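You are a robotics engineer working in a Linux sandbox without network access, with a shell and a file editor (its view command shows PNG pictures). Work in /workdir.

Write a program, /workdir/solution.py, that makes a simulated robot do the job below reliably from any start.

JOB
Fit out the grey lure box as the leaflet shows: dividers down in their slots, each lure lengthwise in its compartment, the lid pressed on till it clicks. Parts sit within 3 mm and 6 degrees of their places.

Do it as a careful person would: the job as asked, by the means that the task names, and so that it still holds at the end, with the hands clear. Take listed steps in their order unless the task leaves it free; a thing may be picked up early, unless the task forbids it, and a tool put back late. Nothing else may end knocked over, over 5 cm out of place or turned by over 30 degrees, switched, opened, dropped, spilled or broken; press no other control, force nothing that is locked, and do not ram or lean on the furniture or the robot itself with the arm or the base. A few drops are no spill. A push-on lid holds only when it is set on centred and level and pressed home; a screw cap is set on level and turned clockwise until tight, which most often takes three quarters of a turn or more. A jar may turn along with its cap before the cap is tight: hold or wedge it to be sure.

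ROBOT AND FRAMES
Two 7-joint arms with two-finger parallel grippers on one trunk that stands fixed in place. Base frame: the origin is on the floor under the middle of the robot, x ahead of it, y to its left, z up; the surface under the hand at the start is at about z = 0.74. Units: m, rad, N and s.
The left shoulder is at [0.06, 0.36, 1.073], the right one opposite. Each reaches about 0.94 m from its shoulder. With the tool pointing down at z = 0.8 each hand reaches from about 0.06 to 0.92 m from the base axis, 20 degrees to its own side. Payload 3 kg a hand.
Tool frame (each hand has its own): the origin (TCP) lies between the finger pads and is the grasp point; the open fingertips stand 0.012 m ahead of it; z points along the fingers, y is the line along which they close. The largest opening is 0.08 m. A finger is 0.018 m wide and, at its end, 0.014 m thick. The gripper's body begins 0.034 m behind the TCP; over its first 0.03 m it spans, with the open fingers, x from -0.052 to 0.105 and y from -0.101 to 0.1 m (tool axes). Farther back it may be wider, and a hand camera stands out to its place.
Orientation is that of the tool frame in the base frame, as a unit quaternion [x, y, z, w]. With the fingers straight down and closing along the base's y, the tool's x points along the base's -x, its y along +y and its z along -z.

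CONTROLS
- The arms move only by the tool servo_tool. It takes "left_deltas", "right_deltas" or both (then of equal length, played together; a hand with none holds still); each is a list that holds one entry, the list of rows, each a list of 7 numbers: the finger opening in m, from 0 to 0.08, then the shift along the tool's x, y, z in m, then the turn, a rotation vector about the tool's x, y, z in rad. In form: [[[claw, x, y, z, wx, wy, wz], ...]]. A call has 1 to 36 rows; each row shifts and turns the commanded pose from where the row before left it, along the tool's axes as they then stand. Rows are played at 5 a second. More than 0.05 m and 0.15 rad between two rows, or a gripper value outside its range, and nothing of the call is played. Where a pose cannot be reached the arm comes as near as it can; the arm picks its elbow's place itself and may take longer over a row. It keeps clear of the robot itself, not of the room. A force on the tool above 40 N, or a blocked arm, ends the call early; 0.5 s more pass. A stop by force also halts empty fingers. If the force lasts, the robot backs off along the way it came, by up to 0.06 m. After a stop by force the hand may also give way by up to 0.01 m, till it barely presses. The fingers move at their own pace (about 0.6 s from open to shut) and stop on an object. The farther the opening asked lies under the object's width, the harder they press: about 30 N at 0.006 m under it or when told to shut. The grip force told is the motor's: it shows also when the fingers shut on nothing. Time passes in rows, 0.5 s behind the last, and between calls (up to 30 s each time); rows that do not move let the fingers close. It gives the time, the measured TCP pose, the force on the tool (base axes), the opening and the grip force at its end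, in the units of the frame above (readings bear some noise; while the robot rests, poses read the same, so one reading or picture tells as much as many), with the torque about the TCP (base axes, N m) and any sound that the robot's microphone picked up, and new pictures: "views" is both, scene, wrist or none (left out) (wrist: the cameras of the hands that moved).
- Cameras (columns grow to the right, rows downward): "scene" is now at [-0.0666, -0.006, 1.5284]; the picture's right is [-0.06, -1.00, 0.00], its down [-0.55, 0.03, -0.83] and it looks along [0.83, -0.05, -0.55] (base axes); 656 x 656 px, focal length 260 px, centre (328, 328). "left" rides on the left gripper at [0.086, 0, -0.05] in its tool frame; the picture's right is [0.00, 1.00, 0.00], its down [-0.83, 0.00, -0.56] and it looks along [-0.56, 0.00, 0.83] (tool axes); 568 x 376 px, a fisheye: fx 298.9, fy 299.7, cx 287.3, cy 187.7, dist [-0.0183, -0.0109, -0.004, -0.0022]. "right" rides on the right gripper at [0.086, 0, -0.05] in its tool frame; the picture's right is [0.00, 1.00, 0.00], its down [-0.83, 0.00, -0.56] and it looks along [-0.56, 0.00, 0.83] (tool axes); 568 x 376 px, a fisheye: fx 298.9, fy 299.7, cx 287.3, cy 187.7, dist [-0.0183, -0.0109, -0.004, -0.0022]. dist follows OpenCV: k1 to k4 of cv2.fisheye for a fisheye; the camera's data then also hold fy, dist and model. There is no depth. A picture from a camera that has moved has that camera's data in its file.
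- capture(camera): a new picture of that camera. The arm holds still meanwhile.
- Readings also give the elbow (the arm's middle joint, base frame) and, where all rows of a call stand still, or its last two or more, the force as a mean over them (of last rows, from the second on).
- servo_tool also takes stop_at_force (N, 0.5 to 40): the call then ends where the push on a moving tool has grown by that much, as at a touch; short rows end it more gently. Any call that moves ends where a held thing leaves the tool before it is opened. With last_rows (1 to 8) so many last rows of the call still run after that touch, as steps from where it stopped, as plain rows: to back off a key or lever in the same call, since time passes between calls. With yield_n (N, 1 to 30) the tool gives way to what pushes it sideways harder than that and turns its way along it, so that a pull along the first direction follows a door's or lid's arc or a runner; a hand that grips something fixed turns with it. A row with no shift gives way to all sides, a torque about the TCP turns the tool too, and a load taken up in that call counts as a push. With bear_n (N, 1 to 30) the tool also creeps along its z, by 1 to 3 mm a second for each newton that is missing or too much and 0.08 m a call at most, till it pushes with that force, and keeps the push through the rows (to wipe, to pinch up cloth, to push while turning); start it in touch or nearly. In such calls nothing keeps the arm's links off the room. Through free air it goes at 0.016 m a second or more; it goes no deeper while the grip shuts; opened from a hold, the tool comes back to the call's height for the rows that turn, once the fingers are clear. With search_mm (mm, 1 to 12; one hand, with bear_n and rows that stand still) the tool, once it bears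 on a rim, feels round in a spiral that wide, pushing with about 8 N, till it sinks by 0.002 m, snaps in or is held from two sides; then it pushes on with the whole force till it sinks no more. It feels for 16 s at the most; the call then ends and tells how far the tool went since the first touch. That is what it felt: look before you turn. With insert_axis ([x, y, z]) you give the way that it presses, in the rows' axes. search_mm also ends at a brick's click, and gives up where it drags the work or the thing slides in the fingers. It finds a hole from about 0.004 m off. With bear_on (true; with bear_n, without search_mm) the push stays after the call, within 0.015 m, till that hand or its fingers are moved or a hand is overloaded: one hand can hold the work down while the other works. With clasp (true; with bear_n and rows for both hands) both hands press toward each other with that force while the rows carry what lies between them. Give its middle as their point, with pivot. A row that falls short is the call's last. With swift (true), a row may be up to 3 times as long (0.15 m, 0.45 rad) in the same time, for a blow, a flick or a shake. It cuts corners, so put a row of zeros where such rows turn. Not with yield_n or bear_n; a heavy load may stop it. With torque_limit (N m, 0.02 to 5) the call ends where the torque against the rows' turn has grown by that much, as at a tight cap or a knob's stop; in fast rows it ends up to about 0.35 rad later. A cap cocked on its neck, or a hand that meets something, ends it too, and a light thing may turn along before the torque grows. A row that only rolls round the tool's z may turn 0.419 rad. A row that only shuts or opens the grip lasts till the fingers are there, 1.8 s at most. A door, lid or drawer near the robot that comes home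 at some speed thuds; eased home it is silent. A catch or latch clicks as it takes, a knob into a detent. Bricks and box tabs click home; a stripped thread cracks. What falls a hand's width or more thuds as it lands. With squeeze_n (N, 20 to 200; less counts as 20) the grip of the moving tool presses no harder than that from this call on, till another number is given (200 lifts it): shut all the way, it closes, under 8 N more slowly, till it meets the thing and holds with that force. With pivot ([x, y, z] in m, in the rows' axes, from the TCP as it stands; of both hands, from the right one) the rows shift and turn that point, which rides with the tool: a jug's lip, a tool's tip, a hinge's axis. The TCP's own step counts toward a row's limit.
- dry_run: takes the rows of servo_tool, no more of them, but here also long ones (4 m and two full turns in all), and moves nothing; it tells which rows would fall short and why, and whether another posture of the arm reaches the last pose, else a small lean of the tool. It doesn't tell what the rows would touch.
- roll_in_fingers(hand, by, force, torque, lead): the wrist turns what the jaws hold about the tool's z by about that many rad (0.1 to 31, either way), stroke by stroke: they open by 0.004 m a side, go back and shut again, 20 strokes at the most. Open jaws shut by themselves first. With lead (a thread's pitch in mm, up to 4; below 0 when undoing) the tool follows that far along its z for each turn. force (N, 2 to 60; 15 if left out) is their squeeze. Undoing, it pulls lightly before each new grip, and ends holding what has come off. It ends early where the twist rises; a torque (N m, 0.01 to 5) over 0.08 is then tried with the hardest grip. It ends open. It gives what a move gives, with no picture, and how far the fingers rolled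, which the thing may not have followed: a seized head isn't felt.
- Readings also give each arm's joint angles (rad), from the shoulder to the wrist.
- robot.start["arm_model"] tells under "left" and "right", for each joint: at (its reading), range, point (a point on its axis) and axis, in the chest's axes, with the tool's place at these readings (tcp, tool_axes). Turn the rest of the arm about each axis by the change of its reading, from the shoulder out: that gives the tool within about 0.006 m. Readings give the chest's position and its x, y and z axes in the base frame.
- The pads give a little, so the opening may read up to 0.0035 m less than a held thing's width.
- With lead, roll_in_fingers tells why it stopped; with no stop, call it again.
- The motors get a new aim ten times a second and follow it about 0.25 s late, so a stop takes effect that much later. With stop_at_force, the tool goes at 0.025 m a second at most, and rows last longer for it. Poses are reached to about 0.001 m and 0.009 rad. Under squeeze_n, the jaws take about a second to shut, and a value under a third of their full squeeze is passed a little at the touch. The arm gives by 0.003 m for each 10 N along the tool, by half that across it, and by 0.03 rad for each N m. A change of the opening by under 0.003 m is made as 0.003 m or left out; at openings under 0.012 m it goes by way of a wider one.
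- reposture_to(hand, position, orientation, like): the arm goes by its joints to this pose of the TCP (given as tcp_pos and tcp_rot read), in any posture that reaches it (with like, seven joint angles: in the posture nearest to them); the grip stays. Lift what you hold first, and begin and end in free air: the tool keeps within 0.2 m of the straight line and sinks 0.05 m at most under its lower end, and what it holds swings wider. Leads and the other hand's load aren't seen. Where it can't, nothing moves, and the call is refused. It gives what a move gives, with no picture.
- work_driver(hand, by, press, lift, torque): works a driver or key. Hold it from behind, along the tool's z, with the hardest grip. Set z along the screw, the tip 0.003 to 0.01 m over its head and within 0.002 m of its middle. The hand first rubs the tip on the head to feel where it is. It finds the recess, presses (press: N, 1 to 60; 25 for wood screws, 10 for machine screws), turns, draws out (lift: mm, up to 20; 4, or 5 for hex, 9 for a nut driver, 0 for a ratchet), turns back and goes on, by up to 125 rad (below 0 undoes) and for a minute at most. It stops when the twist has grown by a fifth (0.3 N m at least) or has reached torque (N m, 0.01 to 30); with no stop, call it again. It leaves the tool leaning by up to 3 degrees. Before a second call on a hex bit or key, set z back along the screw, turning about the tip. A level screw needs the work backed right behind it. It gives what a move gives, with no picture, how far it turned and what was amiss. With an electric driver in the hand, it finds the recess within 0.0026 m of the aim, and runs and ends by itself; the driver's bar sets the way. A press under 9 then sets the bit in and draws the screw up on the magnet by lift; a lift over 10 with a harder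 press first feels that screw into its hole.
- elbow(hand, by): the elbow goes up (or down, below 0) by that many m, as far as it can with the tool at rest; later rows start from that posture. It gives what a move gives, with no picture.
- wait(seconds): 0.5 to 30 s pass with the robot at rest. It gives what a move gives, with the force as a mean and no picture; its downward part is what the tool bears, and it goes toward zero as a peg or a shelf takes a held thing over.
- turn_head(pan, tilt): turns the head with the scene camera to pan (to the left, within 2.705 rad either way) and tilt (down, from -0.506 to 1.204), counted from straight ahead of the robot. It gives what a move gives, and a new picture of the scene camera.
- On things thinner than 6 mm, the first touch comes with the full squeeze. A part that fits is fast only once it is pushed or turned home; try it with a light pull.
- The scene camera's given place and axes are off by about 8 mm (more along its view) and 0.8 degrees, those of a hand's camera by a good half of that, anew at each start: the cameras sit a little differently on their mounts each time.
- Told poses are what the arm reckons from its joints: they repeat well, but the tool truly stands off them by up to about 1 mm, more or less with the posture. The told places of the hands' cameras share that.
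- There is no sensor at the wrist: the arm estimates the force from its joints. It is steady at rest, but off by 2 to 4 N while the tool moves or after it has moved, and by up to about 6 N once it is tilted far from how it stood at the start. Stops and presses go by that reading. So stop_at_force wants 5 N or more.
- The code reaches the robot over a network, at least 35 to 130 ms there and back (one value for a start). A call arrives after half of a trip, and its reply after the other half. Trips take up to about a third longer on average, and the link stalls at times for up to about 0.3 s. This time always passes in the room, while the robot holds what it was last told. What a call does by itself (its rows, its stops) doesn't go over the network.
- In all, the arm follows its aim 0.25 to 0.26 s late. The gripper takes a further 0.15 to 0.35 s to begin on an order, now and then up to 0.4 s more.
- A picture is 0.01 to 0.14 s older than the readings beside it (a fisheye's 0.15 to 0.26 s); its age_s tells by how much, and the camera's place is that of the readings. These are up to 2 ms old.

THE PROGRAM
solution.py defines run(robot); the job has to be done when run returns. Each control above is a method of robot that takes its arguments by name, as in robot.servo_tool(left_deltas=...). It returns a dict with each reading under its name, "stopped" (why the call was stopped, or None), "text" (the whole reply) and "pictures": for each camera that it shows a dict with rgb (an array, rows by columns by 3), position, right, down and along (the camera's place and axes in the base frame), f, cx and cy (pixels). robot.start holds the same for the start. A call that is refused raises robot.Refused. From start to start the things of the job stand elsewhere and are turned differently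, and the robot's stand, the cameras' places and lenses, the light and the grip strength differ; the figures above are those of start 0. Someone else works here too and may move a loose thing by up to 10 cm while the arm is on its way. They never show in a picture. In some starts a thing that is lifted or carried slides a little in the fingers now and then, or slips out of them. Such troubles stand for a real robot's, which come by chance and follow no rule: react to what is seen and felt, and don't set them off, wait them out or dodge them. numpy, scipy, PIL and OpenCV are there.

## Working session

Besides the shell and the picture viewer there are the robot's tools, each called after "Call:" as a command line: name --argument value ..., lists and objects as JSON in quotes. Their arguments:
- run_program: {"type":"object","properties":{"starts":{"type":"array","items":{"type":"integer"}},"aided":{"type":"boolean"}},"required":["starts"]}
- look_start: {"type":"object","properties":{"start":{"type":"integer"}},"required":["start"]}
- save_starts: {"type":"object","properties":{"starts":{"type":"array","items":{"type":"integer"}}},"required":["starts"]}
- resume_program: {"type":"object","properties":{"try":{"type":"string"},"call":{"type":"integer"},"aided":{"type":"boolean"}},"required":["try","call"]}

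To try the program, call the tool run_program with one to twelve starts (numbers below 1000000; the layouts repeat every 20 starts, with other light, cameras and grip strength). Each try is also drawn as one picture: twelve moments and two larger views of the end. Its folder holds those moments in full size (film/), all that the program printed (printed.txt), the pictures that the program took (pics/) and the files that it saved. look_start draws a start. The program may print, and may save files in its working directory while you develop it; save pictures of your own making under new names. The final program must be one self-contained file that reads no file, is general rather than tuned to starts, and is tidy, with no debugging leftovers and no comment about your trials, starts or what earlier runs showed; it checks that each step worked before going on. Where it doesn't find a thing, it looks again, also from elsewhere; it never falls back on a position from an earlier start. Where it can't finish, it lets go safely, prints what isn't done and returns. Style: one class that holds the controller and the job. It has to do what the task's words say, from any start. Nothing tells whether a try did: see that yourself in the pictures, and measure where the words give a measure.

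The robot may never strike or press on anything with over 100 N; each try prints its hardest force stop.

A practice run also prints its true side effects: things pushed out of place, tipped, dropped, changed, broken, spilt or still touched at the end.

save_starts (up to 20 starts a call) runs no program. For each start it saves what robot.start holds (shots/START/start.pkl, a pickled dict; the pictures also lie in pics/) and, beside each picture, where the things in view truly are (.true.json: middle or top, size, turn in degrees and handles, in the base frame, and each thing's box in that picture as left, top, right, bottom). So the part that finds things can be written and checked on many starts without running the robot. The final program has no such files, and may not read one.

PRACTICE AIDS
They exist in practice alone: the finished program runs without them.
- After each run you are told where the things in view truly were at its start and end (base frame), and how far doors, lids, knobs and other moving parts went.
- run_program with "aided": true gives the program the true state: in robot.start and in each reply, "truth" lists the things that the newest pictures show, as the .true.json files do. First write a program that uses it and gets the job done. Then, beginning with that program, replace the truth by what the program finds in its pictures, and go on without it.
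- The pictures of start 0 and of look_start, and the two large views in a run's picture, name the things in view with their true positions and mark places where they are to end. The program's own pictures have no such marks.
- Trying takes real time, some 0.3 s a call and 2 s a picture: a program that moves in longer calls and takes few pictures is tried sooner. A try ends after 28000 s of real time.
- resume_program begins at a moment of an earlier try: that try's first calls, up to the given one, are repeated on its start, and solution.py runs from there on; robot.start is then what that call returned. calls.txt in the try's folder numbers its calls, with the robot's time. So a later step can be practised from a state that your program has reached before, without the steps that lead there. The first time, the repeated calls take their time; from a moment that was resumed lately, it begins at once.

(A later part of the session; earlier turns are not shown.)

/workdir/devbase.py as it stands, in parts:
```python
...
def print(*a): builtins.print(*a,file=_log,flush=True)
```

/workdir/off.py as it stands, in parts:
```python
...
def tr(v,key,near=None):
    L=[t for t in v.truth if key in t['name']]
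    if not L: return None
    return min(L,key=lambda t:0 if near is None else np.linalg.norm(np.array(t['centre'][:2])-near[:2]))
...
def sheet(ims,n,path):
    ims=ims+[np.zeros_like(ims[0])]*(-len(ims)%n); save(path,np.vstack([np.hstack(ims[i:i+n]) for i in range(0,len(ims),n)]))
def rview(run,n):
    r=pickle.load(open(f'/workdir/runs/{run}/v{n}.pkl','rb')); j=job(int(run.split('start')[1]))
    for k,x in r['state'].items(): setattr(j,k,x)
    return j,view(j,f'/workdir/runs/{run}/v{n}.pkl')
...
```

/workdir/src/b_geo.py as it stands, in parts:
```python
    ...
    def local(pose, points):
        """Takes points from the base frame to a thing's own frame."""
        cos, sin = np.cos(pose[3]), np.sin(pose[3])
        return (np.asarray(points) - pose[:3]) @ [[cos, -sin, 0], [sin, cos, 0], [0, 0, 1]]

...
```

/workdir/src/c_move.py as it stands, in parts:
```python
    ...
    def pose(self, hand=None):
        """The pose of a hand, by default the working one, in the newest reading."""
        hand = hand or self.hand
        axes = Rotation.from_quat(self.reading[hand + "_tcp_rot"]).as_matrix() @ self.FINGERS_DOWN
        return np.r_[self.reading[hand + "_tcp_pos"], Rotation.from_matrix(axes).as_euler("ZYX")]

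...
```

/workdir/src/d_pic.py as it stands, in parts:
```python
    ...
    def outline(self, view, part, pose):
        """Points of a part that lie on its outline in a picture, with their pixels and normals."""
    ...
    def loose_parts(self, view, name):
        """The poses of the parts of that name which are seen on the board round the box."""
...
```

```bash
cd /workdir && cat src/e_find.py src/f_hand.py
```

```text
    # ------------------------------------------------------------------ looking for things

    def look_at(self, spot, height, back, pitch=0.0):
        """Takes a picture from so high over a spot and so far towards the robot."""
        pose = np.array([0, 0, 0, 0, pitch, 0])
        pose[:3] = spot[:3] + [-back, 0, height] - self.from_tool(pose, self.mount[self.hand][:3])
        self.go(self.within_reach(pose))
        return self.look()

    def look_into_box(self, spot):
        """Looks steeply down at a spot in the box, and notes where the box is."""
        view = self.look_at(self.at_height(self.RIM, spot), 0.12, 0.03, 12 * DEG)
        self.see_box(view)
        return view

    def see_box(self, view):
        """Notes where a picture shows the box, which must be near its last place."""
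        box = self.fit_box(view, self.at_height(self.RIM, self.box))
        if box is None:
            raise RuntimeError("the box is not where it was last seen")
        self.box = box

    def find_box(self):
        """Finds the box from high up; gives that picture. On first use it calibrates the camera."""
        self.opening[self.hand] = 0.08
        spots = [] if self.box is None else [self.box[:2]]
        for spot in spots + [(0.48, 0.05), (0.58, -0.1), (0.58, 0.2), (0.4, -0.15), (0.4, 0.25)]:
            view = self.look_at(np.r_[spot, self.RIM], 0.29, 0.15)
            fresh = self.hand not in self.balance
            if fresh:
                self.place_camera(view)
                view = self.look()
            box = self.spot_box(view)
            if box is not None:
                break
        else:
            raise RuntimeError("the box is not in sight")
        self.box = box
        if self.hand not in self.calibrated:
            views = [self.look_at(box, 0.15, 0.07, 12 * DEG),
                     self.look_at(box, 0.13, 0.14, -12 * DEG),
                     self.look_at(box, 0.29, 0.14)]
            self.refine_camera(views, box)
            self.calibrated.add(self.hand)
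            view = views[-1]
            self.see_box(view)
        return view

    def note_parts(self, view, spot, radius):
        """Notes where a picture shows the lid and the loose lures, so far round a spot."""
        for name in ["lid", *self.LURES]:
            for pose in self.loose_parts(view, name)[:1]:
                if np.linalg.norm((pose - spot)[:2]) < radius:
                    self.seen[name] = pose

    def look_closely(self, name):
        """Looks steeply down at where a loose part was last seen; gives its pose or None."""
        aside = 0.06 if name == "divider" else 0
        for _ in range(3):
            spot = self.seen[name]
            self.use(spot)
            view = self.look_at(spot + [0, aside * self.SIDE[self.hand], 0, 0], 0.17, 0.06, 8 * DEG)
            self.note_parts(view, spot, 0.18)
            found = self.loose_parts(view, name)
            if not found:
                return None
            self.seen[name] = min(found, key=lambda pose: np.linalg.norm((pose - spot)[:2]))
            if np.linalg.norm((self.seen[name] - spot)[:2]) < 0.05:
                return self.seen[name]
        return None

    def find(self, name):
        """Looks for a loose part where it was last seen, then from higher up all over the board.

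        A part that is nowhere on the board is next looked for at the box.
        """
        if name in self.seen and self.look_closely(name) is not None:
            return self.seen[name]
        for spot in self.place(self.board, self.grid([0, 0.1], [0, -0.22, 0.22], [0])):
            self.use(spot)
            for pose in self.loose_parts(self.look_at(spot, 0.28, 0.12), name)[:2]:
                self.seen[name] = pose
                if self.look_closely(name) is not None:
                    return self.seen[name]
        self.seen[name] = self.box.copy()
        raise RuntimeError(f"no loose {name} is in sight")

    # ------------------------------------------------------------------ handling parts

    def grasp_pose(self, part, pose):
        """The hand's pose that grips a part across its length."""
        return np.r_[self.place(pose, part.grip), self.easy_yaw(pose[3]), 0, 0]

    def pick_up(self, name, pose):
        """Steers the hand over a part and grips it; gives the part's pose as it was last seen."""
        part = self.parts[name]
        self.opening[self.hand] = part.opening
        grasp = self.grasp_pose(part, pose)
        for _ in range(4):
            if not self.clears_leaflet(grasp):
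                raise RuntimeError(f"the {name} lies too near the leaflet")
            self.go(self.at_height(max(grasp[2] + 0.05, self.CLEAR), grasp))
            view = self.look()
            fit, share = self.fit_part(view, part, pose)
            if share > 0.3 and self.contrast(view, part, fit, 4) > 0.25:
                pose = fit
            elif np.linalg.norm((pose - self.unconfirmed)[:2]) > 10 * MM:
                # A part that is found there again has not gone: it lies propped up, seen end on.
                self.unconfirmed = pose
                raise RuntimeError(f"the {name} does not show where it was last seen")
            grasp = self.grasp_pose(part, pose)
            off = np.abs(grasp - view.pose)
            if np.hypot(*off[:2]) < 3 * MM and off[3] < 3 * DEG:
                break
        else:
            raise RuntimeError(f"the hand does not get over the {name}")
        if name == "divider":
            self.move(grasp, 15 * MM, stop_at_force=8)
        else:
            self.touch_down(grasp, 1 * MM)
        if self.pose()[2] > grasp[2] + part.higher:
            raise RuntimeError(f"the fingers met something on their way to the {name}")
        pose[2] += (self.pose()[2] - grasp[2]) * (name != "divider")
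        self.unconfirmed = np.zeros(4)
        self.set_fingers(0)
        self.taken_from[self.hand] = self.pose()
        if not part.gaps[0] < self.gap() < part.gaps[1]:
            raise RuntimeError(f"the fingers missed the {name}")
        return pose

    def seat_in_hand(self, view, part, expected, slides=(0,)):
        """Fits a held part, which may have slid so far along the fingers' x.

        Its seat is its middle in the tool frame and its yaw against the hand's.
        """
        fits = []
        for slide in slides:
            guess = self.from_tool(view.pose, expected[:3] + [slide, 0, 0])
            pose, share = self.fit_part(view, part, np.r_[guess, view.pose[3] + expected[3]])
            fits.append((share + self.contrast(view, part, pose, 4) - 6 * abs(slide), pose))
        pose = max(fits, key=lambda fit: fit[0])[1]
        return np.r_[self.to_tool(view.pose, pose[:3]), expected[3]]

    def carry(self, name, goal):
        """Moves a held part; if it gets lost, it is next looked for under the hand."""
        stop = self.move(goal)
        if not self.holding():
            self.seen[name] = np.r_[self.pose()[:2], self.seen[name][2:]]
            raise RuntimeError(f"the {name} left the fingers")
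        if stop:
            raise RuntimeError(stop)

    def release(self):
        self.set_fingers(self.gap() + 12 * MM)

    def withdraw(self):
        """Sets whatever a hand holds down where it was taken, and parks both hands."""
        for hand in (self.OTHER[self.hand], self.hand):
            self.hand = hand
            if self.holding() and hand in self.taken_from:
                place = self.taken_from[hand]
                if np.linalg.norm((self.pose() - place)[:3]) > 5 * MM:
                    height = max(self.pose()[2], place[2] + 0.05)
                    for pose in (self.pose(), place, place):
                        self.move(self.at_height(height, pose))
                    self.lower(place[2], 8)
                self.release()
            self.park()

    def way_to_compartment(self, name, yaw):
        """Poses to carry a lure through so that it passes over no other lure's compartment."""
        x, y = np.array(self.LURES[name][1]) * MM
        near, far, end = -0.09, 0.11, (self.BOX[1] + self.parts[name].size[0]) / 2 + 0.01

        def over(*spot):
            place = self.place(self.box, [*spot, 0])
            return self.within_reach(np.r_[place[:2], self.CLEAR, yaw, 0, 0])

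        def cost(way):
            spots = self.local(self.box, np.array([self.pose(), *way])[:, :3])
            points = np.linspace(spots[:-1], spots[1:], 30)
            over_box = self.covers(np.zeros(4), self.BOX + [0.02, 2 * end - 0.01 - self.BOX[1], 0],
                                   points).mean(0)
            at_edge = (points[..., 0] < near + 0.02).mean(0)
            lengths = np.linalg.norm(np.diff(spots, axis=0), axis=1)
            return lengths @ (1 + 50 * over_box + 3 * at_edge) + 0.01 * len(way)

        entry = over(far, y) if x > 0 else over(near, y) if y == 0 else over(x, np.sign(y) * end)
        corners = [over(side, way * end) for side in (near, far) for way in (1, -1)]
        ways = [[entry]] + [[one, entry] for one in corners]
        ways += [[one, other, entry] for one in corners for other in corners]
        return [*min(ways, key=cost), over(x, y)]

    # ------------------------------------------------------------------ pushing lures about

    def stroke(self, start, way, lowest, highest, turn=0.0, lean=0.0, opening=0.0):
        """Presses the fingertips on a thing and slides it, unless they touch above a height.

        Gives the hand's height at the touch, or None if they reach the lowest without one.
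        """
        over = np.r_[start[:2], self.CLEAR, self.box[3] - turn / 2, lean, 0]
        over[:2] -= (self.axes(over) @ [0, 0, self.FINGERTIP])[:2]
        self.opening[self.hand] = opening
        self.go(self.at_height(self.CLEAR + 0.02, over))
        touched = self.move(over, 15 * MM, stop_at_force=8) or self.lower(lowest, 5, 3 * MM)
        height = self.pose()[2]
        if touched and height < highest:
            self.move(self.pose() - [0, 0, 1.2 * MM, 0, 0, 0])
            self.move(self.pose() + np.r_[way, turn, 0, 0], 3 * MM, stop_at_force=15)
        self.rise(self.CLEAR + 0.02)
        return height if touched else None

    def drag(self, name, pose, goal):
        """Slides a lure in the box to a pose.

        Gives how much higher than a lure on its side it felt, or None if it lay not there.
        """
        way = (goal - pose)[:3] * [1, 1, 0]
        start = pose[:3] + way * min(0.5, 5 * MM / max(np.linalg.norm(way), 1e-6))
        turn = self.wrap(goal[3] - pose[3], np.pi)
        end = self.place(np.r_[goal[:2], start[2], turn], start - pose[:3])
        top = goal[2] + self.parts[name].size[2] / 2 + self.FINGERTIP
        height = self.stroke(start, end - start, top - 6 * MM, top + 8 * MM, turn)
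        if height is not None and height >= top + 8 * MM:
            self.sweep(name)
            return None
        return height and height - top

    def roll_over(self, name, side):
        """Slides an upright lure from its place to one wall, and tips it towards the other.

        Level fingertips would only slide it, so they lean and bear on one edge of its back. For a
        longer stroke they straddle the guides of an empty slot.
        """
        goal, y = self.goal_of(name), self.LURES[name][1][1]
        along = min((y - slot for _, slot in self.SLOTS if abs(y - slot) < 20), key=abs, default=0)
        spots = np.array([[0, 2, 0], [0, -8, 0], [along, -10.5, 0], [along, 10, -5]])
        middle, wall, start, end = self.place(goal, spots * [MM, side * MM, MM])
        top = goal[2] + self.parts[name].size[2] / 2 + self.FINGERTIP
        self.stroke(middle, wall - middle, top, top + 8 * MM)
        self.stroke(start, end - start, top, top + 10 * MM, lean=15 * DEG * side, opening=10 * MM)

    def sweep(self, name):
        """Pushes in from both ends of a compartment whatever stands out over the rim."""
        goal = self.at_height(self.box[2] + 2.5 * MM, self.goal_of(name))
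        for end in (-1, 1):
            contact = self.place(goal, [end * (self.parts[name].size[0] / 2 + 0.05), 0, 0])
            way = self.place(goal, [-end * 0.062, 0, 0]) - goal[:3]
            self.push(contact, way, 3 * MM)

    def push_pose(self, contact, way, opening):
        """Where a push begins: with the sides of both fingers, or with the back of shut ones."""
        ahead = way / np.linalg.norm(way)
        heading = np.arctan2(way[1], way[0])
        backs = opening == 0 and abs(ahead[1]) > abs(ahead[0])
        yaw = self.easy_yaw(heading + backs * np.pi / 2)
        return np.r_[contact - ahead * (13 + 6 * backs) * MM + [0, 0, self.FINGERTIP], yaw, 0, 0]

    def push(self, contact, way, opening):
        """Pushes along a level way a thing that the fingertips will touch at a point."""
        ahead = np.r_[way / np.linalg.norm(way), 0, 0, 0]
        start = self.push_pose(contact, way, opening)
        self.opening[self.hand] = opening
        for height in (self.CLEAR + 0.02, self.CLEAR):
            self.go(self.at_height(height, start))
        if self.lower(start[2], 6, 15 * MM):
            raise RuntimeError("the fingers met something before a push")
        self.move(self.pose() + ahead * (np.linalg.norm(way) + 4 * MM), 5 * MM, stop_at_force=15)
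        self.go(self.pose() - ahead * 3 * MM)
        self.rise(self.CLEAR + 0.02)

    def clears_leaflet(self, pose, margin=0.0):
        """Tells whether the gripper keeps off the leaflet, which leans back behind the board."""
        body = self.from_tool(pose, self.grid([-0.052, 0.105], [-0.101, 0.101], [0]))
        return self.local(self.board, body)[:, 0].max() < self.BOARD[0] / 2 + 0.04 - margin

    def blocked(self, name, points, margin=0.0, fixtures=True):
        """Counts the points that lie over another loose part, or over the box or the rack."""
        sizes = {other: part.size for other, part in self.parts.items()}
        if not self.on_lid(self.seen[name]):
            sizes["lid"] = self.LID
        things = [(pose, sizes[other]) for other, pose in self.seen.items()
                  if other not in (name, "divider")]
        if fixtures:
            things += [(self.box, self.BOX)] + [(pose, self.RACK_PLACE) for pose in self.rack]
        return sum(self.covers(pose, size, points, margin).sum() for pose, size in things)

    def has_room(self, name, pose, margin=0.0):
        """Tells whether a hand could grip a lure in that pose and take it to its compartment."""
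        part = self.parts[name]
        grasp = self.grasp_pose(part, pose)
        tips, shanks = (
            self.from_tool(grasp, self.grid([-0.01, 0, 0.01], np.linspace(-half, half, 9), [0]))
            for half in part.opening / 2 + np.array([15, 27]) * MM)
        stretch = min(self.stretch(hand, grasp, self.goal_of(name)) for hand in self.SIDE)
        return (stretch < self.FULL_REACH - margin and self.clears_leaflet(grasp, margin)
                and not self.covers(self.box, self.BOX, shanks, margin).any()
                and not self.blocked(name, tips, margin))

    def freeing_pushes(self, name, pose):
        """Pushes that bring a lure to where there is room for the hand, each with its cost."""
        part = self.parts[name]
        body = self.place(pose, part.points[::7] * 0.8)
        for ahead in np.array([[0, 1, 0], [0, -1, 0], [1, 0, 0], [-1, 0, 0]]):
            opening = part.size[0] / 4 * abs(ahead[1])
            contact = -ahead * part.size / 2 + [0, 0, 2 * MM - part.middle]
            heading = self.place(pose, ahead) - pose[:3]
            start = self.push_pose(self.place(pose, contact), heading, opening)
            span = np.linspace(-1, 1, 7) * (opening / 2 + 0.018)
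            fingers = self.from_tool(start, self.grid([-0.011, 0, 0.011], span, [0]))
            if self.blocked(name, fingers) or not self.clears_leaflet(start):
                continue
            for length in np.arange(8, 140, 3) * MM:
                way = heading * length
                if (not self.covers(self.board, self.BOARD, pose[:3] + way, -0.015)
                        or self.blocked(name, body + way) > self.blocked(name, body)):
                    break
                for margin in (10 * MM, 4 * MM):
                    if self.has_room(name, pose + np.r_[way, 0], margin):
                        # A lure that is pushed by its end swings round: it goes in short pushes.
                        share = min(1, 0.04 / length) if ahead[0] else 1
                        yield (length * (1 + 2 * abs(ahead[0])) - 2 * margin,
                               self.place(pose, contact), way * share, opening)
                        break

    def make_room(self, name, pose):
        """Pushes a lure clear, or else the box a little away from it; tells whether it could."""
        self.use(pose)
        cost, *push = min(self.freeing_pushes(name, pose), key=lambda push: push[0],
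                          default=[np.inf])
        beyond = self.local(self.box, pose[:3])[:2]
        clearance = np.abs(beyond) - self.BOX[:2] / 2
        if cost > 0.1 and clearance.max() < 45 * MM:
            outward = np.eye(3)[clearance.argmax()] * np.sign(beyond[clearance.argmax()])
            length = min(50 * MM - clearance.max(), 30 * MM)
            way = self.box[:3] - self.place(self.box, outward * length)
            if np.linalg.norm(self.box[:3] + way - self.box_home[:3]) < 35 * MM:
                wall = self.place(self.box, outward * self.BOX / 2 - [0, 0, 10 * MM])
                self.push(wall, way, 0.08)
                self.find_box()
                return True
        if push:
            self.push(*push)
            self.seen[name] = pose + np.r_[push[1], 0]
        return bool(push)
```

```bash
cd /workdir && cat src/f_stray.py src/g_job.py; cat devfoot.py; cat t46.py
```

```text
    # ------------------------------------------------------------------ a divider that has fallen
    # It is first laid flat in a free place. From there one hand takes it by its edges and holds it
    # up, and the other takes it by its faces as it would from the rack.

    def find_stray(self):
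        """The pose and size of a fallen divider; None if none shows or it stands in the rack."""
        spot = self.at_height(self.board[2], self.seen["divider"])
        aside = 0.08 * np.sign(self.box[1] - self.BOX[1] / 2 - spot[1])
        for aside, height, back in ((aside, 0.24, 0.06), (0, 0.14, 0.02), (0, 0.14, 0.02)):
            self.use(spot)
            view = self.look_at(spot + [0, aside, 0, 0], height, back, 12 * DEG)
            self.note_parts(view, spot, 0.15)
            if self.is_racked_again(view):
                return None
            stray = self.stray_divider(view)
            if stray is not None:
                spot = self.seen["divider"] = stray[0]
        return stray

    def is_racked_again(self, view):
        """Tells whether a divider stands in a place of the rack that was thought empty."""
        for pose in self.loose_parts(view, "divider"):
            now, before = (any(self.covers(place, [0.04, width], pose[:3]) for place in places)
                           for places, width in ((self.rack, 0.008), (self.racked, 0.04)))
            if now and not before:
                self.racked.insert(0, pose)
                return True
        return False

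    def catches_fixtures(self, span):
        """Tells whether fingers that close over these points meet a wall or an upright divider."""
        walls = [(np.r_[self.place(self.box, [x, y, 0]), self.box[3]], size)
                 for side in (1, -1) for x, y, size in (
                     (side * self.RIM_X, 0, [3 * MM, self.BOX[1]]),
                     (side * self.RIB_X, 0, [3 * MM, self.BOX[1]]),
                     (0, side * self.RIM_Y, [self.BOX[0], 3 * MM]))]
        upright = [(pose, self.DIVIDER) for pose in self.upright_dividers()]
        return any(self.covers(pose, size, span).any() for pose, size in walls + upright)

    def edge_grip(self, pose, size):
        """The least hindered grip on a fallen divider: its hindrance, its pose and its width."""
        corners = self.place(pose, self.corners(np.r_[size, 0]))
        grips = []
        for rank, yaw in enumerate(np.add.outer([pose[3], self.box[3]], [np.pi / 2, 0]).ravel()):
            middle = np.r_[pose[:2], self.board[2] + self.FINGERTIP, self.easy_yaw(yaw), 0, 0]
            breadth, width = np.ptp(self.to_tool(middle, corners)[:, :2], axis=0)
            span = self.grid(np.linspace(-0.01, 0.01, 9),
                             np.linspace(-1, 1, 41) * (width / 2 + 0.022), [0])
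            for aside in np.linspace(-1, 1, 11) * (breadth / 2 + 4 * MM):
                grip = np.r_[self.from_tool(middle, [aside, 0, 0]), middle[3:]]
                points = self.from_tool(grip, span)
                parts = self.blocked("divider", points, fixtures=False)
                hindrance = parts + abs(aside) / MM + rank
                grips.append((np.inf if self.catches_fixtures(points) else hindrance, grip, width))
        return min(grips, key=lambda grip: grip[0])

    def shift_stray(self, pose, size):
        """Slides a fallen divider under the shut fingertips to where it can be gripped."""
        lengths = np.outer([15, 25, 35], [1, -1]).ravel() * MM
        ways = self.grid([0], lengths, [0])
        if not self.covers(self.box, self.BOX, pose[:3]):
            ways = np.r_[ways, self.grid(lengths, [0], [0])]
        ways = [way for way in self.place(self.box, ways) - self.box[:3]
                if not self.catches_fixtures(np.linspace(pose[:3], pose[:3] + way, 20))
                and self.edge_grip(pose + np.r_[way * 0.8, 0], size)[0] < np.inf]
        if not ways:
            raise RuntimeError("there is no room to grip the fallen divider")
        way = min(ways, key=np.linalg.norm)
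        self.stroke(pose[:3] + way / 3, way, self.board[2] + self.FINGERTIP, np.inf)

    def free_place(self, start):
        """A place on the board where a hand can lay a divider down and grip it from any side."""
        span = np.linspace(-0.042, 0.042, 7)
        room = self.grid(span, span, [0])
        spots = self.grid(np.arange(-0.1, 0.04, 0.01), np.arange(-0.33, 0.34, 0.01), [0])
        places = [place for place in self.place(self.board, spots)
                  if not self.blocked("divider", place + room)]
        if not places:
            raise RuntimeError("there is no free place for the fallen divider")
        return min(places, key=lambda place: 0.3 * np.linalg.norm(place[:2] - start[:2])
                   + min(self.stretch(hand, start, place) for hand in self.SIDE))

    def close_on_stray(self, pose, width):
        """Grips a fallen divider; fingers that close on the rack under it try again higher up."""
        on_rack = any(self.covers(place, self.RACK_PLACE, pose[:3], 0.02) for place in self.rack)
        widest = self.DIVIDER[0] if on_rack else width
        for level in (0, self.RACK_BASE, self.RACK_PLACE[2])[:1 + 2 * on_rack]:
            if level:
                self.set_fingers(width + 12 * MM)
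                self.rise(self.board[2] + level + self.FINGERTIP + MM)
            self.set_fingers(0)
            self.taken_from[self.hand] = self.pose()
            if self.holding() and self.gap() < widest + 3 * MM:
                return
        raise RuntimeError("the fingers missed the fallen divider")

    def take_stray(self, pose, size):
        """Takes a fallen divider one step on; once it is held upright, gives its foot's depth."""
        if self.OTHER[self.hand] not in self.calibrated:
            self.change_to(self.OTHER[self.hand])
            return None
        place = self.free_place(pose)
        self.use(pose, place)
        hindrance, grip, width = self.edge_grip(pose, size)
        if hindrance == np.inf:
            self.shift_stray(pose, size)
            return None
        self.opening[self.hand] = width + 12 * MM
        self.go(self.at_height(self.CLEAR + 0.02, grip))
        self.touch_down(grip, 0.5 * MM, self.RACK_PLACE[2])
        self.close_on_stray(pose, width)
        flat = (np.abs(size - self.DIVIDER[[0, 2]]).max() < 2.5 * MM
                and self.pose()[2] < grip[2] + 2 * MM)
        square = (np.allclose(grip[:2], pose[:2])
                  and abs(self.wrap(grip[3] - pose[3] - np.pi / 2)) < DEG)
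        self.carry("divider", self.at_height(self.CLEAR + 0.025))
        if flat and square:
            self.hand_over()
            return self.feel_depth()
        # Turned so far, a divider whose foot pointed the wrong way is next gripped the right way.
        yaw = -135 * DEG * self.SIDE[self.hand]
        down = np.r_[place[:2], self.board[2] + self.FINGERTIP + 2 * MM, yaw, 0, 0]
        self.carry("divider", self.at_height(self.pose()[2], down))
        self.move(down, 15 * MM, stop_at_force=5)
        self.release()
        self.seen["divider"] = np.r_[place, 0]
        self.rise(self.pose()[2] + 8 * MM)
        self.go(np.r_[self.from_tool(self.pose(), [0, 0.02, 0]), self.pose()[3:]])
        self.rise(self.CLEAR + 0.02)
        return None

    def hand_over(self):
        """Passes a divider, held by its edges with its foot to the camera, to the other hand."""
        giver, taker, side = self.hand, self.OTHER[self.hand], self.SIDE[self.hand]
        part = self.parts["divider"]
        offer = np.r_[self.place(self.box, [0, 0.1 * side, 0.12]), -90 * DEG * side, -75 * DEG, 0]
        self.carry("divider", np.r_[self.pose()[:2], offer[2:4], 0, 0])
        self.carry("divider", offer)
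        middle = self.from_tool(self.pose(), [0, 0, self.FINGERTIP - 1 * MM])
        take = np.r_[middle, 0, 0, 37 * DEG * side]
        take[:3] = self.from_tool(take, [0, 0, -part.grip[2]])
        ahead = np.r_[self.from_tool(take, [0, 0, -0.06]), take[3:]]
        self.hand = taker
        self.opening[taker] = 26 * MM
        self.go(ahead - [0, 0.1 * side, 0, 0, 0, 0])
        for _ in range(2):
            self.go(ahead)
        if self.move(take, 10 * MM, stop_at_force=8):
            raise RuntimeError("the hands met in passing the divider")
        self.set_fingers(0)
        if not part.gaps[0] < self.gap() < part.gaps[1]:
            self.set_fingers(26 * MM)
            self.go(ahead)
            raise RuntimeError("the fingers missed the divider in the other hand")
        self.taken_from[taker] = self.grasp_pose(part, self.rack[0])
        self.hand = giver
        self.release()
        self.go(np.r_[self.from_tool(offer, [0, 0, -0.08]), offer[3:]])
        self.go(np.r_[offer[0], offer[1] + 0.2 * side, offer[2] + 0.05, offer[3], 0, 0])
        self.park()
        self.hand = taker
        self.carry("divider", np.r_[take[:3], 0, 0, 0])

    def feel_depth(self):
        """Touches the held divider down on a wall of the box; gives how far ahead its foot lies."""
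        wall = self.place(self.box, [-self.RIB_X, 0.07 * self.SIDE[self.hand], 0])
        self.carry("divider", np.r_[wall[:2], self.RIM + 0.04, self.box[3], 0, 0])
        if not self.lower(self.RIM + 15 * MM, 5, 1.5 * MM):
            raise RuntimeError("the divider's foot did not touch the box")
        return self.pose()[2] - self.RIM

    # ------------------------------------------------------------------ the steps of the job
    # Each step tells whether it has seen its work done; if not, it is called again.

    def survey(self):
        """Moves both hands out of the way and finds the box, the board and the parts."""
        for hand in ("right", "left"):
            self.hand = hand
            self.park()
        view = self.find_box()
        self.box_home = self.box
        self.board = self.spot_board(view)
        self.rack = sorted(self.loose_parts(view, "divider"),
                           key=lambda pose: np.linalg.norm((pose - self.box)[:2]))
        self.racked = list(self.rack)
        self.note_parts(view, self.board, 0.5)
        return True

    def divider_is_down(self, slot):
        """Looks whether a divider stands in a slot, no higher than it should."""
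        self.use(self.slot_pose(slot))
        view = self.look_into_box(self.slot_pose(slot) + [0, 0.045 * self.SIDE[self.hand], 0, 0])
        goal = self.slot_pose(slot)
        pose, share = self.fit_part(view, self.parts["divider"], goal, (0, 0, 10 * MM, 0))
        if share > 0.3 and -7 * MM < pose[2] - goal[2] < 3 * MM:
            self.filled.add(slot)
            self.divider_out = False
        return slot in self.filled

    def set_divider(self, slot):
        """Takes a divider, steers its foot over a slot and feels it down."""
        if self.divider_out and self.divider_is_down(slot):
            return True
        stray = self.find_stray() if self.divider_out else None
        depth = self.take_from_rack(slot) if stray is None else self.take_stray(*stray)
        if depth is None:
            return False
        height = self.RIM + depth + 10 * MM
        self.carry("divider", self.at_height(max(height, self.pose()[2])))
        self.carry("divider", np.r_[self.slot_pose(slot)[:2], height, self.box[3], 0, 0])
        for nudge in self.grid([0, 1, -1], [0, 0.8, -0.8], [0]) * MM:
            self.steer_divider(slot, nudge, depth, height - 4 * MM, 8 * MM if stray else 2.5 * MM)
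            seat = self.box[2] - self.BOX_DEPTH + depth
            self.lower(seat - 5 * MM, 6)
            if seat + 2.5 * MM < self.pose()[2] < seat + self.BOX_DEPTH - 6 * MM:
                self.lower(seat - 5 * MM, 15, 2 * MM)
            if self.pose()[2] < seat + 2.5 * MM:
                self.release()
                self.seen["divider"] = self.slot_pose(slot)
                self.rise()
                return self.divider_is_down(slot)
            self.carry("divider", self.at_height(height))
        raise RuntimeError("the divider does not enter its slot")

    def take_from_rack(self, slot):
        """Grips the divider nearest to the box; gives how far its foot lies ahead of the TCP."""
        if self.racked:
            self.seen["divider"] = self.racked[0]
        self.divider_out = True
        divider = self.find("divider")
        self.racked = [pose for pose in self.racked
                       if not self.covers(pose, self.RACK_PLACE, divider[:3])]
        self.use(divider, self.slot_pose(slot))
        divider = self.pick_up("divider", divider)
        return self.pose()[2] - divider[2] + self.DIVIDER[2] / 2

    def steer_divider(self, slot, nudge, depth, height, leeway):
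        """Brings the held divider's foot over a slot by what the hand's camera shows of both."""
        for _ in range(3):
            view = self.look()
            self.see_box(view)
            foot = self.divider_foot(view, depth)
            if abs(foot[0]) > leeway:
                raise RuntimeError("the divider slid in the fingers")
            way = (self.slot_pose(slot)[:3] + nudge - self.from_tool(view.pose, foot))[:2]
            self.carry("divider", np.r_[view.pose[:2] + way, height, self.box[3], 0, 0])
            if np.linalg.norm(way) < 1 * MM:
                return

    def look_for_packed(self, name):
        """Looks into a lure's compartment; gives the picture and the lure's pose or None."""
        self.use(self.goal_of(name))
        view = self.look_into_box(self.goal_of(name))
        return view, self.packed_lure(view, name)

    def is_packed(self, name):
        """Looks for a lure in its compartment; unless it shows, sweeps it in and feels for it."""
        if self.look_for_packed(name)[1] is not None:
            return True
        self.sweep(name)
        goal = self.goal_of(name)
        return self.look_for_packed(name)[1] is not None or self.drag(name, goal, goal) is not None

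    def pack_lure(self, name):
        """Takes a lure to its compartment and lets it fall from the rim: no grip fits inside."""
        part = self.parts[name]
        if self.over_box(name) and self.is_packed(name):
            return True
        lure = self.find(name)
        self.use(lure, self.goal_of(name))
        if not self.has_room(name, lure) and self.make_room(name, lure):
            return False
        lure = self.pick_up(name, lure)
        view = self.look()
        way = 1 if np.cos(lure[3] - view.pose[3]) < 0 else -1
        gripped = np.r_[self.to_tool(view.pose, lure[:3]), np.pi * (way > 0)]
        before = self.seat_in_hand(view, part, gripped)
        self.carry(name, self.at_height(max(self.CLEAR, view.pose[2] + 0.03)))
        for pose in self.way_to_compartment(name, self.box[3] + way * np.pi / 2):
            self.carry(name, np.r_[self.from_tool(pose, [-gripped[0], 0, 0]), pose[3:]])
        view = self.look()
        if not self.shows_dividers(view):
            self.see_box(view)
        now = self.seat_in_hand(view, part, before, np.arange(-36, 37, 12) * MM)
        held = (gripped + now - before)[:3] * [1, 0, 1]
        drop = np.r_[self.place(self.goal_of(name), [-part.lead, 0, 0])[:2],
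                     self.box[2] + self.FINGERTIP + 2.5 * MM,
                     self.box[3] + way * np.pi / 2, way * 6 * DEG, 0]
        drop[:2] -= (self.axes(drop) @ held)[:2]
        self.move(drop, 5 * MM, stop_at_force=6)
        self.release()
        self.seen[name] = self.goal_of(name)
        self.rise(self.CLEAR + 0.02)
        return self.is_packed(name)

    def centre_lure(self, name):
        """Slides a packed lure to its place, and rolls it over unless it feels flat on its side."""
        view, lure = self.look_for_packed(name)
        goal = self.goal_of(name)
        if lure is None:
            lure = goal
        elif (name in self.felt_flat and np.linalg.norm((goal - lure)[:2]) < 1.3 * MM
              and abs(self.wrap(goal[3] - lure[3], np.pi)) < 3 * DEG):
            return True
        self.felt_flat.discard(name)
        higher = self.drag(name, lure, goal)
        if higher is not None and higher > self.ROLLED:
            self.roll_over(name, -1 if self.is_belly_up(view, name, lure) else 1)
        elif higher is not None:
            self.felt_flat.add(name)
        return False

    def close_lid(self):
        """Sets the lid on centred and level, and presses it till it clicks."""
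        self.lid_out = True
        handle = self.find("lid")
        beside = self.place(self.box, [0, 0.25, self.parts["lid"].middle - self.BOX[2]])
        self.use(handle, self.box, beside)
        handle = self.pick_up("lid", handle)
        if not self.clicked:
            turn = np.pi / 2 * np.sign(self.pose()[3] - self.box[3])
            if handle[2] > beside[2] + 6 * MM:
                self.lay_lid_flat(np.r_[beside, self.box[3] + turn])
                return False
            self.set_lid_on(handle, turn)
        for force in (25, 35):
            self.lower(self.pose()[2] - 20 * MM, force, 2 * MM)
            if self.clicked:
                self.release()
                return True
        raise RuntimeError("the lid does not click")

    def lay_lid_flat(self, place):
        """Lays the held lid on the board: one that has leant on the box hangs askew in the hand."""
        over = np.r_[place[:2], self.CLEAR + 0.06, place[3], 0, 0]
        self.carry("lid", self.at_height(over[2]))
        self.carry("lid", over)
        self.lower(place[2] + self.parts["lid"].grip[2], 6, 15 * MM)
        self.release()
        self.seen["lid"] = place
        self.rise(over[2])

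    def set_lid_on(self, handle, turn):
        """Carries the held lid over the box and lowers it till its skirt is round the rim."""
        part = self.parts["lid"]
        view = self.look()
        held = self.seat_in_hand(view, part, np.r_[self.to_tool(view.pose, handle[:3]), 0])
        over = np.r_[self.box[:2], self.CLEAR + 0.035, self.box[3] + turn, 0, 0]
        self.carry("lid", self.at_height(over[2]))
        self.carry("lid", np.r_[self.from_tool(over, [0.045, 0, 0]), over[3:]])
        view = self.look()
        self.see_box(view)
        if np.linalg.norm((self.seat_in_hand(view, part, held) - held)[:3]) > 1.5 * MM:
            raise RuntimeError("the lid slid in the fingers")
        shut = self.box[2] + part.middle - self.LID_SKIRT + held[2]
        over = np.r_[self.box[:2], shut + 20 * MM, self.box[3] + turn, 0, 0]
        over[:2] -= (self.axes(over) @ held[:3])[:2]
        for _ in range(2):
            self.carry("lid", over)
        self.lower(shut - 8 * MM, 6, 3 * MM)
        if self.pose()[2] > shut + 5 * MM:
            raise RuntimeError("the lid does not go over the box's rim")

    # ------------------------------------------------------------------ the job

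    def persist(self, step, *arguments):
        """Repeats a step till it is done. After a trouble it lets go and finds the box anew."""
        for _ in range(self.TRIES):
            try:
                if self.troubled:
                    self.withdraw()
                    view = self.find_box()
                    if self.board is not None:
                        self.note_parts(view, self.board, 0.5)
                    self.troubled = False
                if step(*arguments):
                    return True
            except self.troubles as trouble:
                print("Trouble:", trouble)
                self.troubled = True
        return False

    def work_through(self, stage):
        """Does a stage's steps, then once more those that failed; gives the names of those left."""
        for _ in range(2):
            stage = {title: step for title, step in stage.items() if not self.persist(*step)}
        return list(stage)

    def run(self):
        """Works through the leaflet's stages in order; one that lacks a part ends the job."""
        centring = {f"centring the {name} lure": (self.centre_lure, name) for name in self.LURES}
        stages = [
            {"finding the box": (self.survey,)},
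            {f"divider {number}": (self.set_divider, slot)
             for number, slot in enumerate(self.SLOTS, 1)},
            {f"the {name} lure": (self.pack_lure, name) for name in self.LURES},
            centring,
            {"the lid": (self.close_lid,)},
        ]
        undone = []
        for stage in stages:
            undone += self.work_through(stage) if set(undone) <= set(centring) else stage
        try:
            self.withdraw()
        except self.troubles as trouble:
            undone.append(f"taking the hand clear ({trouble})")
        print("Not done: " + ", ".join(undone) if undone else "The box is fitted out.")


def run(robot):
    LureBoxJob(robot).run()


# ---- development logging only
import pickle, functools, traceback
_log=open('log.txt','w')
np.set_printoptions(precision=1,suppress=True,linewidth=200)
def _p(*a): print(*a,file=_log,flush=True)
def _f(j,v):
    if isinstance(v,np.ndarray) and v.shape in((4,),(6,)) and j.box is not None and v[2]>0.5:
        return str(np.r_[(v[:2]-j.box[:2])*1000,v[2]*1000,np.degrees(v[3:])])
    if isinstance(v,np.ndarray) and v.size<7: return str(v*1000)
    if isinstance(v,(tuple,list)): return '('+', '.join(_f(j,x) for x in v)+')'
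    if isinstance(v,SimpleNamespace): return getattr(v,'paint',None) or 'v%d'%v.n
    if isinstance(v,float): return '%.4g'%v
    return str(v)[:90]
_S=SimpleNamespace(n=0,d=0,truth=None,q=0)
def _true(j,view,key,near):
    L=[t for t in (view.truth or []) if key in t['name']]
    if not L: return ''
    t=min(L,key=lambda t:np.linalg.norm(np.array(t['centre'])-near[:3]))
    bx=[t for t in view.truth if 'grey' in t['name']]
    return 'TRUE est-true %s rel.box %s yaw %s tilt %s z %s'%((near[:3]-t['centre'])*1000,bx and (np.array(t['centre'])-bx[0]['centre'])[:2]*1000,t['yaw'],t['tilt'],t['foot_top_z'])
def _wrap(name,extra=None,pre=False):
    f=getattr(LureBoxJob,name)
    def g(j,*a,**k):
        if pre: _p(' '*_S.d+'>',name,_f(j,a),'t',j.reading['time_s'],j.hand,'q',np.array(j.reading[j.hand+'_joint angles'])[:3],'max q1 %.2f'%_S.q)
        _S.d+=1
        try: r=f(j,*a,**k)
        except Exception as e:
            _S.d-=1; _p(' '*_S.d+'!',name,str(e)[:150]); raise
        _S.d-=1
        if not pre or r is not None: _p(' '*_S.d+('<' if pre else '-'),name,'' if pre else _f(j,a),'=',_f(j,r),extra(j,a,r) if extra else '')
        return r
    setattr(LureBoxJob,name,g)
def _look(j,f=LureBoxJob.look):
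    cap=j.robot.capture; got={}
    class R:
        def capture(s,**k): got['r']=cap(**k); return got['r']
    robot=j.robot; j.robot=R()
    try: v=f(j)
    finally: j.robot=robot
    _S.n+=1; v.n=_S.n; v.truth=got['r'].get('truth')
    pickle.dump(dict(pictures=got['r']['pictures'],truth=v.truth,pose=(v.pose[:3],j.axes(v.pose)),gap=v.gap,state={k:getattr(j,k) for k in('mount','balance','box','board','seen','rack','racked','filled')}),open('v%d.pkl'%v.n,'wb'))
    return v
LureBoxJob.look=_look
KEY=dict(divider='orange',lid='clear')
for n in ('survey','set_divider','pack_lure','centre_lure','close_lid','hand_over','take_stray','withdraw','sweep','roll_over','drag','divider_is_down','find_box','push','lay_lid_flat','close_on_stray','make_room','shift_stray'):
    if hasattr(LureBoxJob,n): _wrap(n,pre=True)
_wrap('is_belly_up'); _wrap('find'); _wrap('pick_up',lambda j,a,r:'gap %.4f'%j.gap()); _wrap('spot_board')
_wrap('see_box',lambda j,a,r:'%s yaw %.2f '%(j.box[:3]*1000,np.degrees(j.box[3]))+_true(j,a[0],'grey',j.box-[0,0,0.017,0])[:36])
_wrap('packed_lure',lambda j,a,r:'' if r is None else 'err %s '%((r-j.goal_of(a[1]))*[1000,1000,1000,57.3])+_true(j,a[0],a[1],r))
_wrap('seat_in_hand',lambda j,a,r:_true(j,a[0],'clear' if a[1] is j.parts['lid'] else a[1].paint,j.from_tool(a[0].pose,r[0][:3] if isinstance(r,tuple) else r[:3])))
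_wrap('divider_foot',lambda j,a,r:_true(j,a[0],'orange',j.from_tool(a[0].pose,r-[0,0,0.0145])))
_wrap('lower',lambda j,a,r:'at %s F %s %s'%(_f(j,j.pose()),j.reading[j.hand+'_force'],[l for l in j.reading['text'].split('\n') if 'heard' in l] or ''))
def _play(j,*a,f=LureBoxJob.play,**k):
    r=f(j,*a,**k); h=[l for l in j.reading['text'].split('\n') if 'heard' in l]
    _S.q=max(_S.q,abs(j.reading[j.hand+'_joint angles'][0]))
    if h or (r and 'as was asked' not in r) or (r and not k): _p(' '*_S.d+'* play',r,h,_f(j,j.pose()),j.gap())
    return r
LureBoxJob.play=_play

_wrap('stray_divider',lambda j,a,r:'' if r is None else _true(j,a[0],'orange',r[0][:3])); _wrap('edge_grip'); _wrap('free_place'); _wrap('touch_down',lambda j,a,r:'at %s'%_f(j,j.pose()))
from off import *
from multiprocessing import Pool
import os,random,collections
cv2.setNumThreads(1)
def one(a):
    run,n=a
    try: j,v=rview(run,n)
    except Exception as e: return []
    if not v.truth or j.board is None or v.pose[2]<0.87: return []
    out=[]
    for name in [*j.LURES,'lid']:
        key={'lid':'clear'}.get(name,name); t=tr(v,key)
        F=j.loose_parts(v,name)
        loose=t is not None and not j.covers(j.box,j.BOX,np.array(t['centre']),0.0) and t['foot_top_z'][0]<0.757
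        if loose:
            c=np.array(t['centre']); px=j.project(v,c[None]+[[0,0.04,0],[0,-0.04,0],[0.02,0,0],[-0.02,0,0]]); near=np.linalg.norm(j.to_camera(v,c))<0.36 and (j.sample(v.open,px[None])>0.5).all()
        if F:
            ok=t is not None and np.linalg.norm(F[0][:2]-t['centre'][:2])<0.02
            out.append((name,'hit' if ok else 'FALSE',run,n))
        elif loose and near: out.append((name,'MISS',run,n))
    return out
A=[]
for d in sorted(glob.glob('runs/0[345]*_start*')):
    if int(d[5:8])<41 or int(d[5:8]) in range(43,49): continue
    ns=sorted(int(os.path.basename(f)[1:-4]) for f in glob.glob(d+'/v*.pkl'))
    if len(ns)<60: continue
    random.seed(d); A+=[(d[5:],n) for n in set(ns[5:8]+random.sample(ns[:85],40))]
with Pool() as P: R=sum(P.map(one,A,8),[])
C=collections.Counter(r[:2] for r in R)
print(len(A),{n:[C[n,k] for k in('hit','MISS','FALSE')] for n in sorted({r[0] for r in R})})
print([(r[0],r[1][0],r[2][:3]+r[2][9:],r[3]) for r in R if r[1]!='hit'][:40])
```

```bash
cd /workdir && cat off.py && timeout 550 python3 t46.py
```

```text
"""offline harness"""
import sys,pickle,numpy as np,glob,types
from scipy.spatial.transform import Rotation as Rot
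from cam import truth,save
exec(''.join(open(f).read() for f in sorted(glob.glob('/workdir/src/[a-z]_*.py'))))
np.set_printoptions(precision=2,suppress=True,linewidth=220)
class Fake:
    Refused=RuntimeError
    def __init__(s,st): s.start=pickle.load(open(f'/workdir/shots/{st%20}/start.pkl','rb'))
    def capture(s,camera): return s.r
def job(st): return LureBoxJob(Fake(st))
def view(j,f,gap=None):
    r=pickle.load(open(f,'rb')); h=list(r['pictures'])[0]; j.robot.r=r; j.hand=h
    j.reading={h+'_tcp_pos':r['pose'][0],h+'_tcp_rot':Rot.from_matrix(r['pose'][1]).as_quat(),h+'_finger_gap':r['gap']}
    v=j.look(); v.truth=r.get('truth'); return v
def tr(v,key,near=None):
    L=[t for t in v.truth if key in t['name']]
    if not L: return None
    return min(L,key=lambda t:0 if near is None else np.linalg.norm(np.array(t['centre'][:2])-near[:2]))
def calibrated(s,use=(0,1,2),verbose=False):
    j=job(s); c=np.array([t for t in truth(s) if 'grey' in t['name']][0]['centre']); c[2]=0.788
    for h in ('left','right'):
        m0=j.mount[h].copy()
        j.place_camera(view(j,f'runs/006_start{s}/cal_{h}0.pkl')); m1=j.mount[h].copy()
        V=[view(j,f'runs/006_start{s}/cal_{h}{i}.pkl') for i in use]
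        box=j.spot_box(V[0]); j.refine_camera(V,box)
        if verbose:
            print(s,h[0],'spot',(box[:3]-c)*1000,'coarse',(m1-m0)[:3]*1000,'fine',(j.mount[h]-m0)[:3]*1000,np.degrees((j.mount[h]-m0)[3:]),j.balance[h])
            E=np.array([j.fit_box(view(j,f'runs/006_start{s}/cal_{h}{i}.pkl'),box)-np.r_[c,0] for i in range(6)])*[1000,1000,1000,57.3]
            print('      fits mean',E.mean(0),'std',E.std(0))
    j.box=np.r_[c,0]
    return j
def cached(s):
    j=job(s); j.mount,j.balance,j.box=pickle.load(open('/workdir/cal.pkl','rb'))[s]; return j
def overlay(j,v,part,pose,half=70,zoom=3,extra=None):
    im=np.clip(v.rgb,0,255).astype(np.uint8); c=j.project(v,pose[None,:3])[0]
    M=np.array([[zoom,0,zoom*(half-c[0])],[0,zoom,zoom*(half-c[1])]]); im=cv2.warpAffine(im,M,(2*half*zoom,)*2,flags=cv2.INTER_CUBIC)
    _,px,_=j.outline(v,part,pose)
    for p in px@M[:,:2].T+M[:,2]: cv2.circle(im,(int(round(p[0])),int(round(p[1]))),1,(0,255,255),-1)
    return im
def sheet(ims,n,path):
    ims=ims+[np.zeros_like(ims[0])]*(-len(ims)%n); save(path,np.vstack([np.hstack(ims[i:i+n]) for i in range(0,len(ims),n)]))
def rview(run,n):
    r=pickle.load(open(f'/workdir/runs/{run}/v{n}.pkl','rb')); j=job(int(run.split('start')[1]))
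    for k,x in r['state'].items(): setattr(j,k,x)
    return j,view(j,f'/workdir/runs/{run}/v{n}.pkl')
def crop(v,c,half,zoom,gain=1):
    M=np.array([[zoom,0,zoom*(half-c[0])],[0,zoom,zoom*(half-c[1])]],float); return np.clip(cv2.warpAffine(v.rgb*gain,M,(2*half*zoom,)*2,flags=cv2.INTER_CUBIC),0,255).astype(np.uint8),M
def dots(im,M,px,col=(0,255,255),r=1):
    for p in px@M[:,:2].T+M[:,2]: cv2.circle(im,(int(round(p[0])),int(round(p[1]))),r,col,-1)
1166 {'black': [111, 1, 1], 'blue': [81, 0, 0], 'green': [116, 0, 1], 'lid': [64, 0, 5], 'pink': [138, 0, 0], 'purple': [87, 0, 7], 'red': [137, 0, 0], 'yellow': [127, 0, 9]}
[('purple', 'F', '0412', 17), ('green', 'F', '0412', 17), ('purple', 'F', '04214', 17), ('yellow', 'F', '04214', 25), ('yellow', 'F', '04217', 6), ('yellow', 'F', '04218', 6), ('purple', 'F', '0428', 16), ('lid', 'F', '0428', 16), ('black', 'M', '0428', 40), ('yellow', 'F', '0429', 6), ('purple', 'F', '0429', 43), ('yellow', 'F', '04917', 6), ('purple', 'F', '04919', 18), ('lid', 'F', '04919', 18), ('lid', 'F', '053102', 43), ('yellow', 'F', '053105', 6), ('purple', 'F', '053105', 16), ('lid', 'F', '053105', 16), ('yellow', 'F', '054111', 6), ('yellow', 'F', '054112', 6), ('purple', 'F', '054112', 14), ('lid', 'F', '054112', 14), ('black', 'F', '054112', 83), ('yellow', 'F', '054113', 6)]
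```

```bash
cd /workdir && cat > t47.py <<'E'
from off import *
L=[('yellow','054_start112',6),('yellow','053_start105',6),('purple','054_start112',14),('lid','054_start112',14),('lid','053_start102',43),('black','054_start112',83),('green','041_start2',17),('yellow','042_start14',25)]
ims=[]
for name,run,n in L:
    j,v=rview(run,n); F=j.loose_parts(v,name)
    t=tr(v,{'lid':'clear'}.get(name,name))
    print(name,run,n,[f*[1000,1000,1000,57] for f in F],t and t['centre'],'hand',v.pose[:3],'seen',j.seen.get(name), 'board-local',j.local(j.board,F[0][:3]))
    im=np.clip(v.rgb,0,255).astype(np.uint8).copy()
    _,px,_=j.outline(v,j.parts[name],F[0])
    for p in px: cv2.circle(im,(int(p[0]),int(p[1])),1,(0,255,255),-1)
    ims.append(im)
sheet(ims,2,'v/o.png')
E
python3 t47.py
```

```text
yellow 054_start112 6 [array([646.62, 232.59, 763.  , 307.74])] [0.625, 0.22, 0.763] hand [ 0.43 -0.05  0.88] seen [ 0.63  0.22  0.76 -1.53] board-local [0.12 0.18 0.01]
yellow 053_start105 6 [array([646.71, 332.49, 763.  , 308.28])] [0.625, 0.32, 0.763] hand [0.43 0.05 0.87] seen [ 0.63  0.32  0.76 -1.52] board-local [0.12 0.18 0.01]
purple 054_start112 14 [array([634.38, -20.89, 762.5 , 114.29])] [0.605, -0.02, 0.762] hand [ 0.43 -0.14  0.87] seen [ 0.61 -0.02  0.76 -1.56] board-local [ 0.11 -0.07  0.01]
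lid 054_start112 14 [array([ 570.96, -136.13,  772.3 ,  115.56])] [0.458, 0.343, 0.767] hand [ 0.43 -0.14  0.87] seen [0.46 0.35 0.77 0.46] board-local [ 0.05 -0.19  0.02]
lid 053_start102 43 [array([ 585.04, -197.35,  772.3 ,  -94.82])] [0.466, 0.24, 0.767] hand [0.62 0.06 0.87] seen [ 0.47  0.24  0.77 -0.23] board-local [ 0.06 -0.2   0.02]
black 054_start112 83 [array([446.  , 349.58, 763.  , 206.41])] [0.428, -0.02, 0.767] hand [0.49 0.05 0.98] seen [ 0.43 -0.02  0.77 -1.58] board-local [-0.08  0.3   0.01]
green 041_start2 17 [array([ 544.2 , -174.03,  762.  ,   81.4 ])] [0.53, -0.195, 0.762] hand [ 0.43 -0.19  0.88] seen [ 0.53 -0.2   0.76 -1.55] board-local [ 0.02 -0.17  0.01]
yellow 042_start14 25 [array([746.64, 246.73, 763.  ,  11.79])] [0.725, 0.22, 0.763] hand [0.53 0.05 0.88] seen [ 0.73  0.22  0.76 -1.54] board-local [0.13 0.2  0.01]
```

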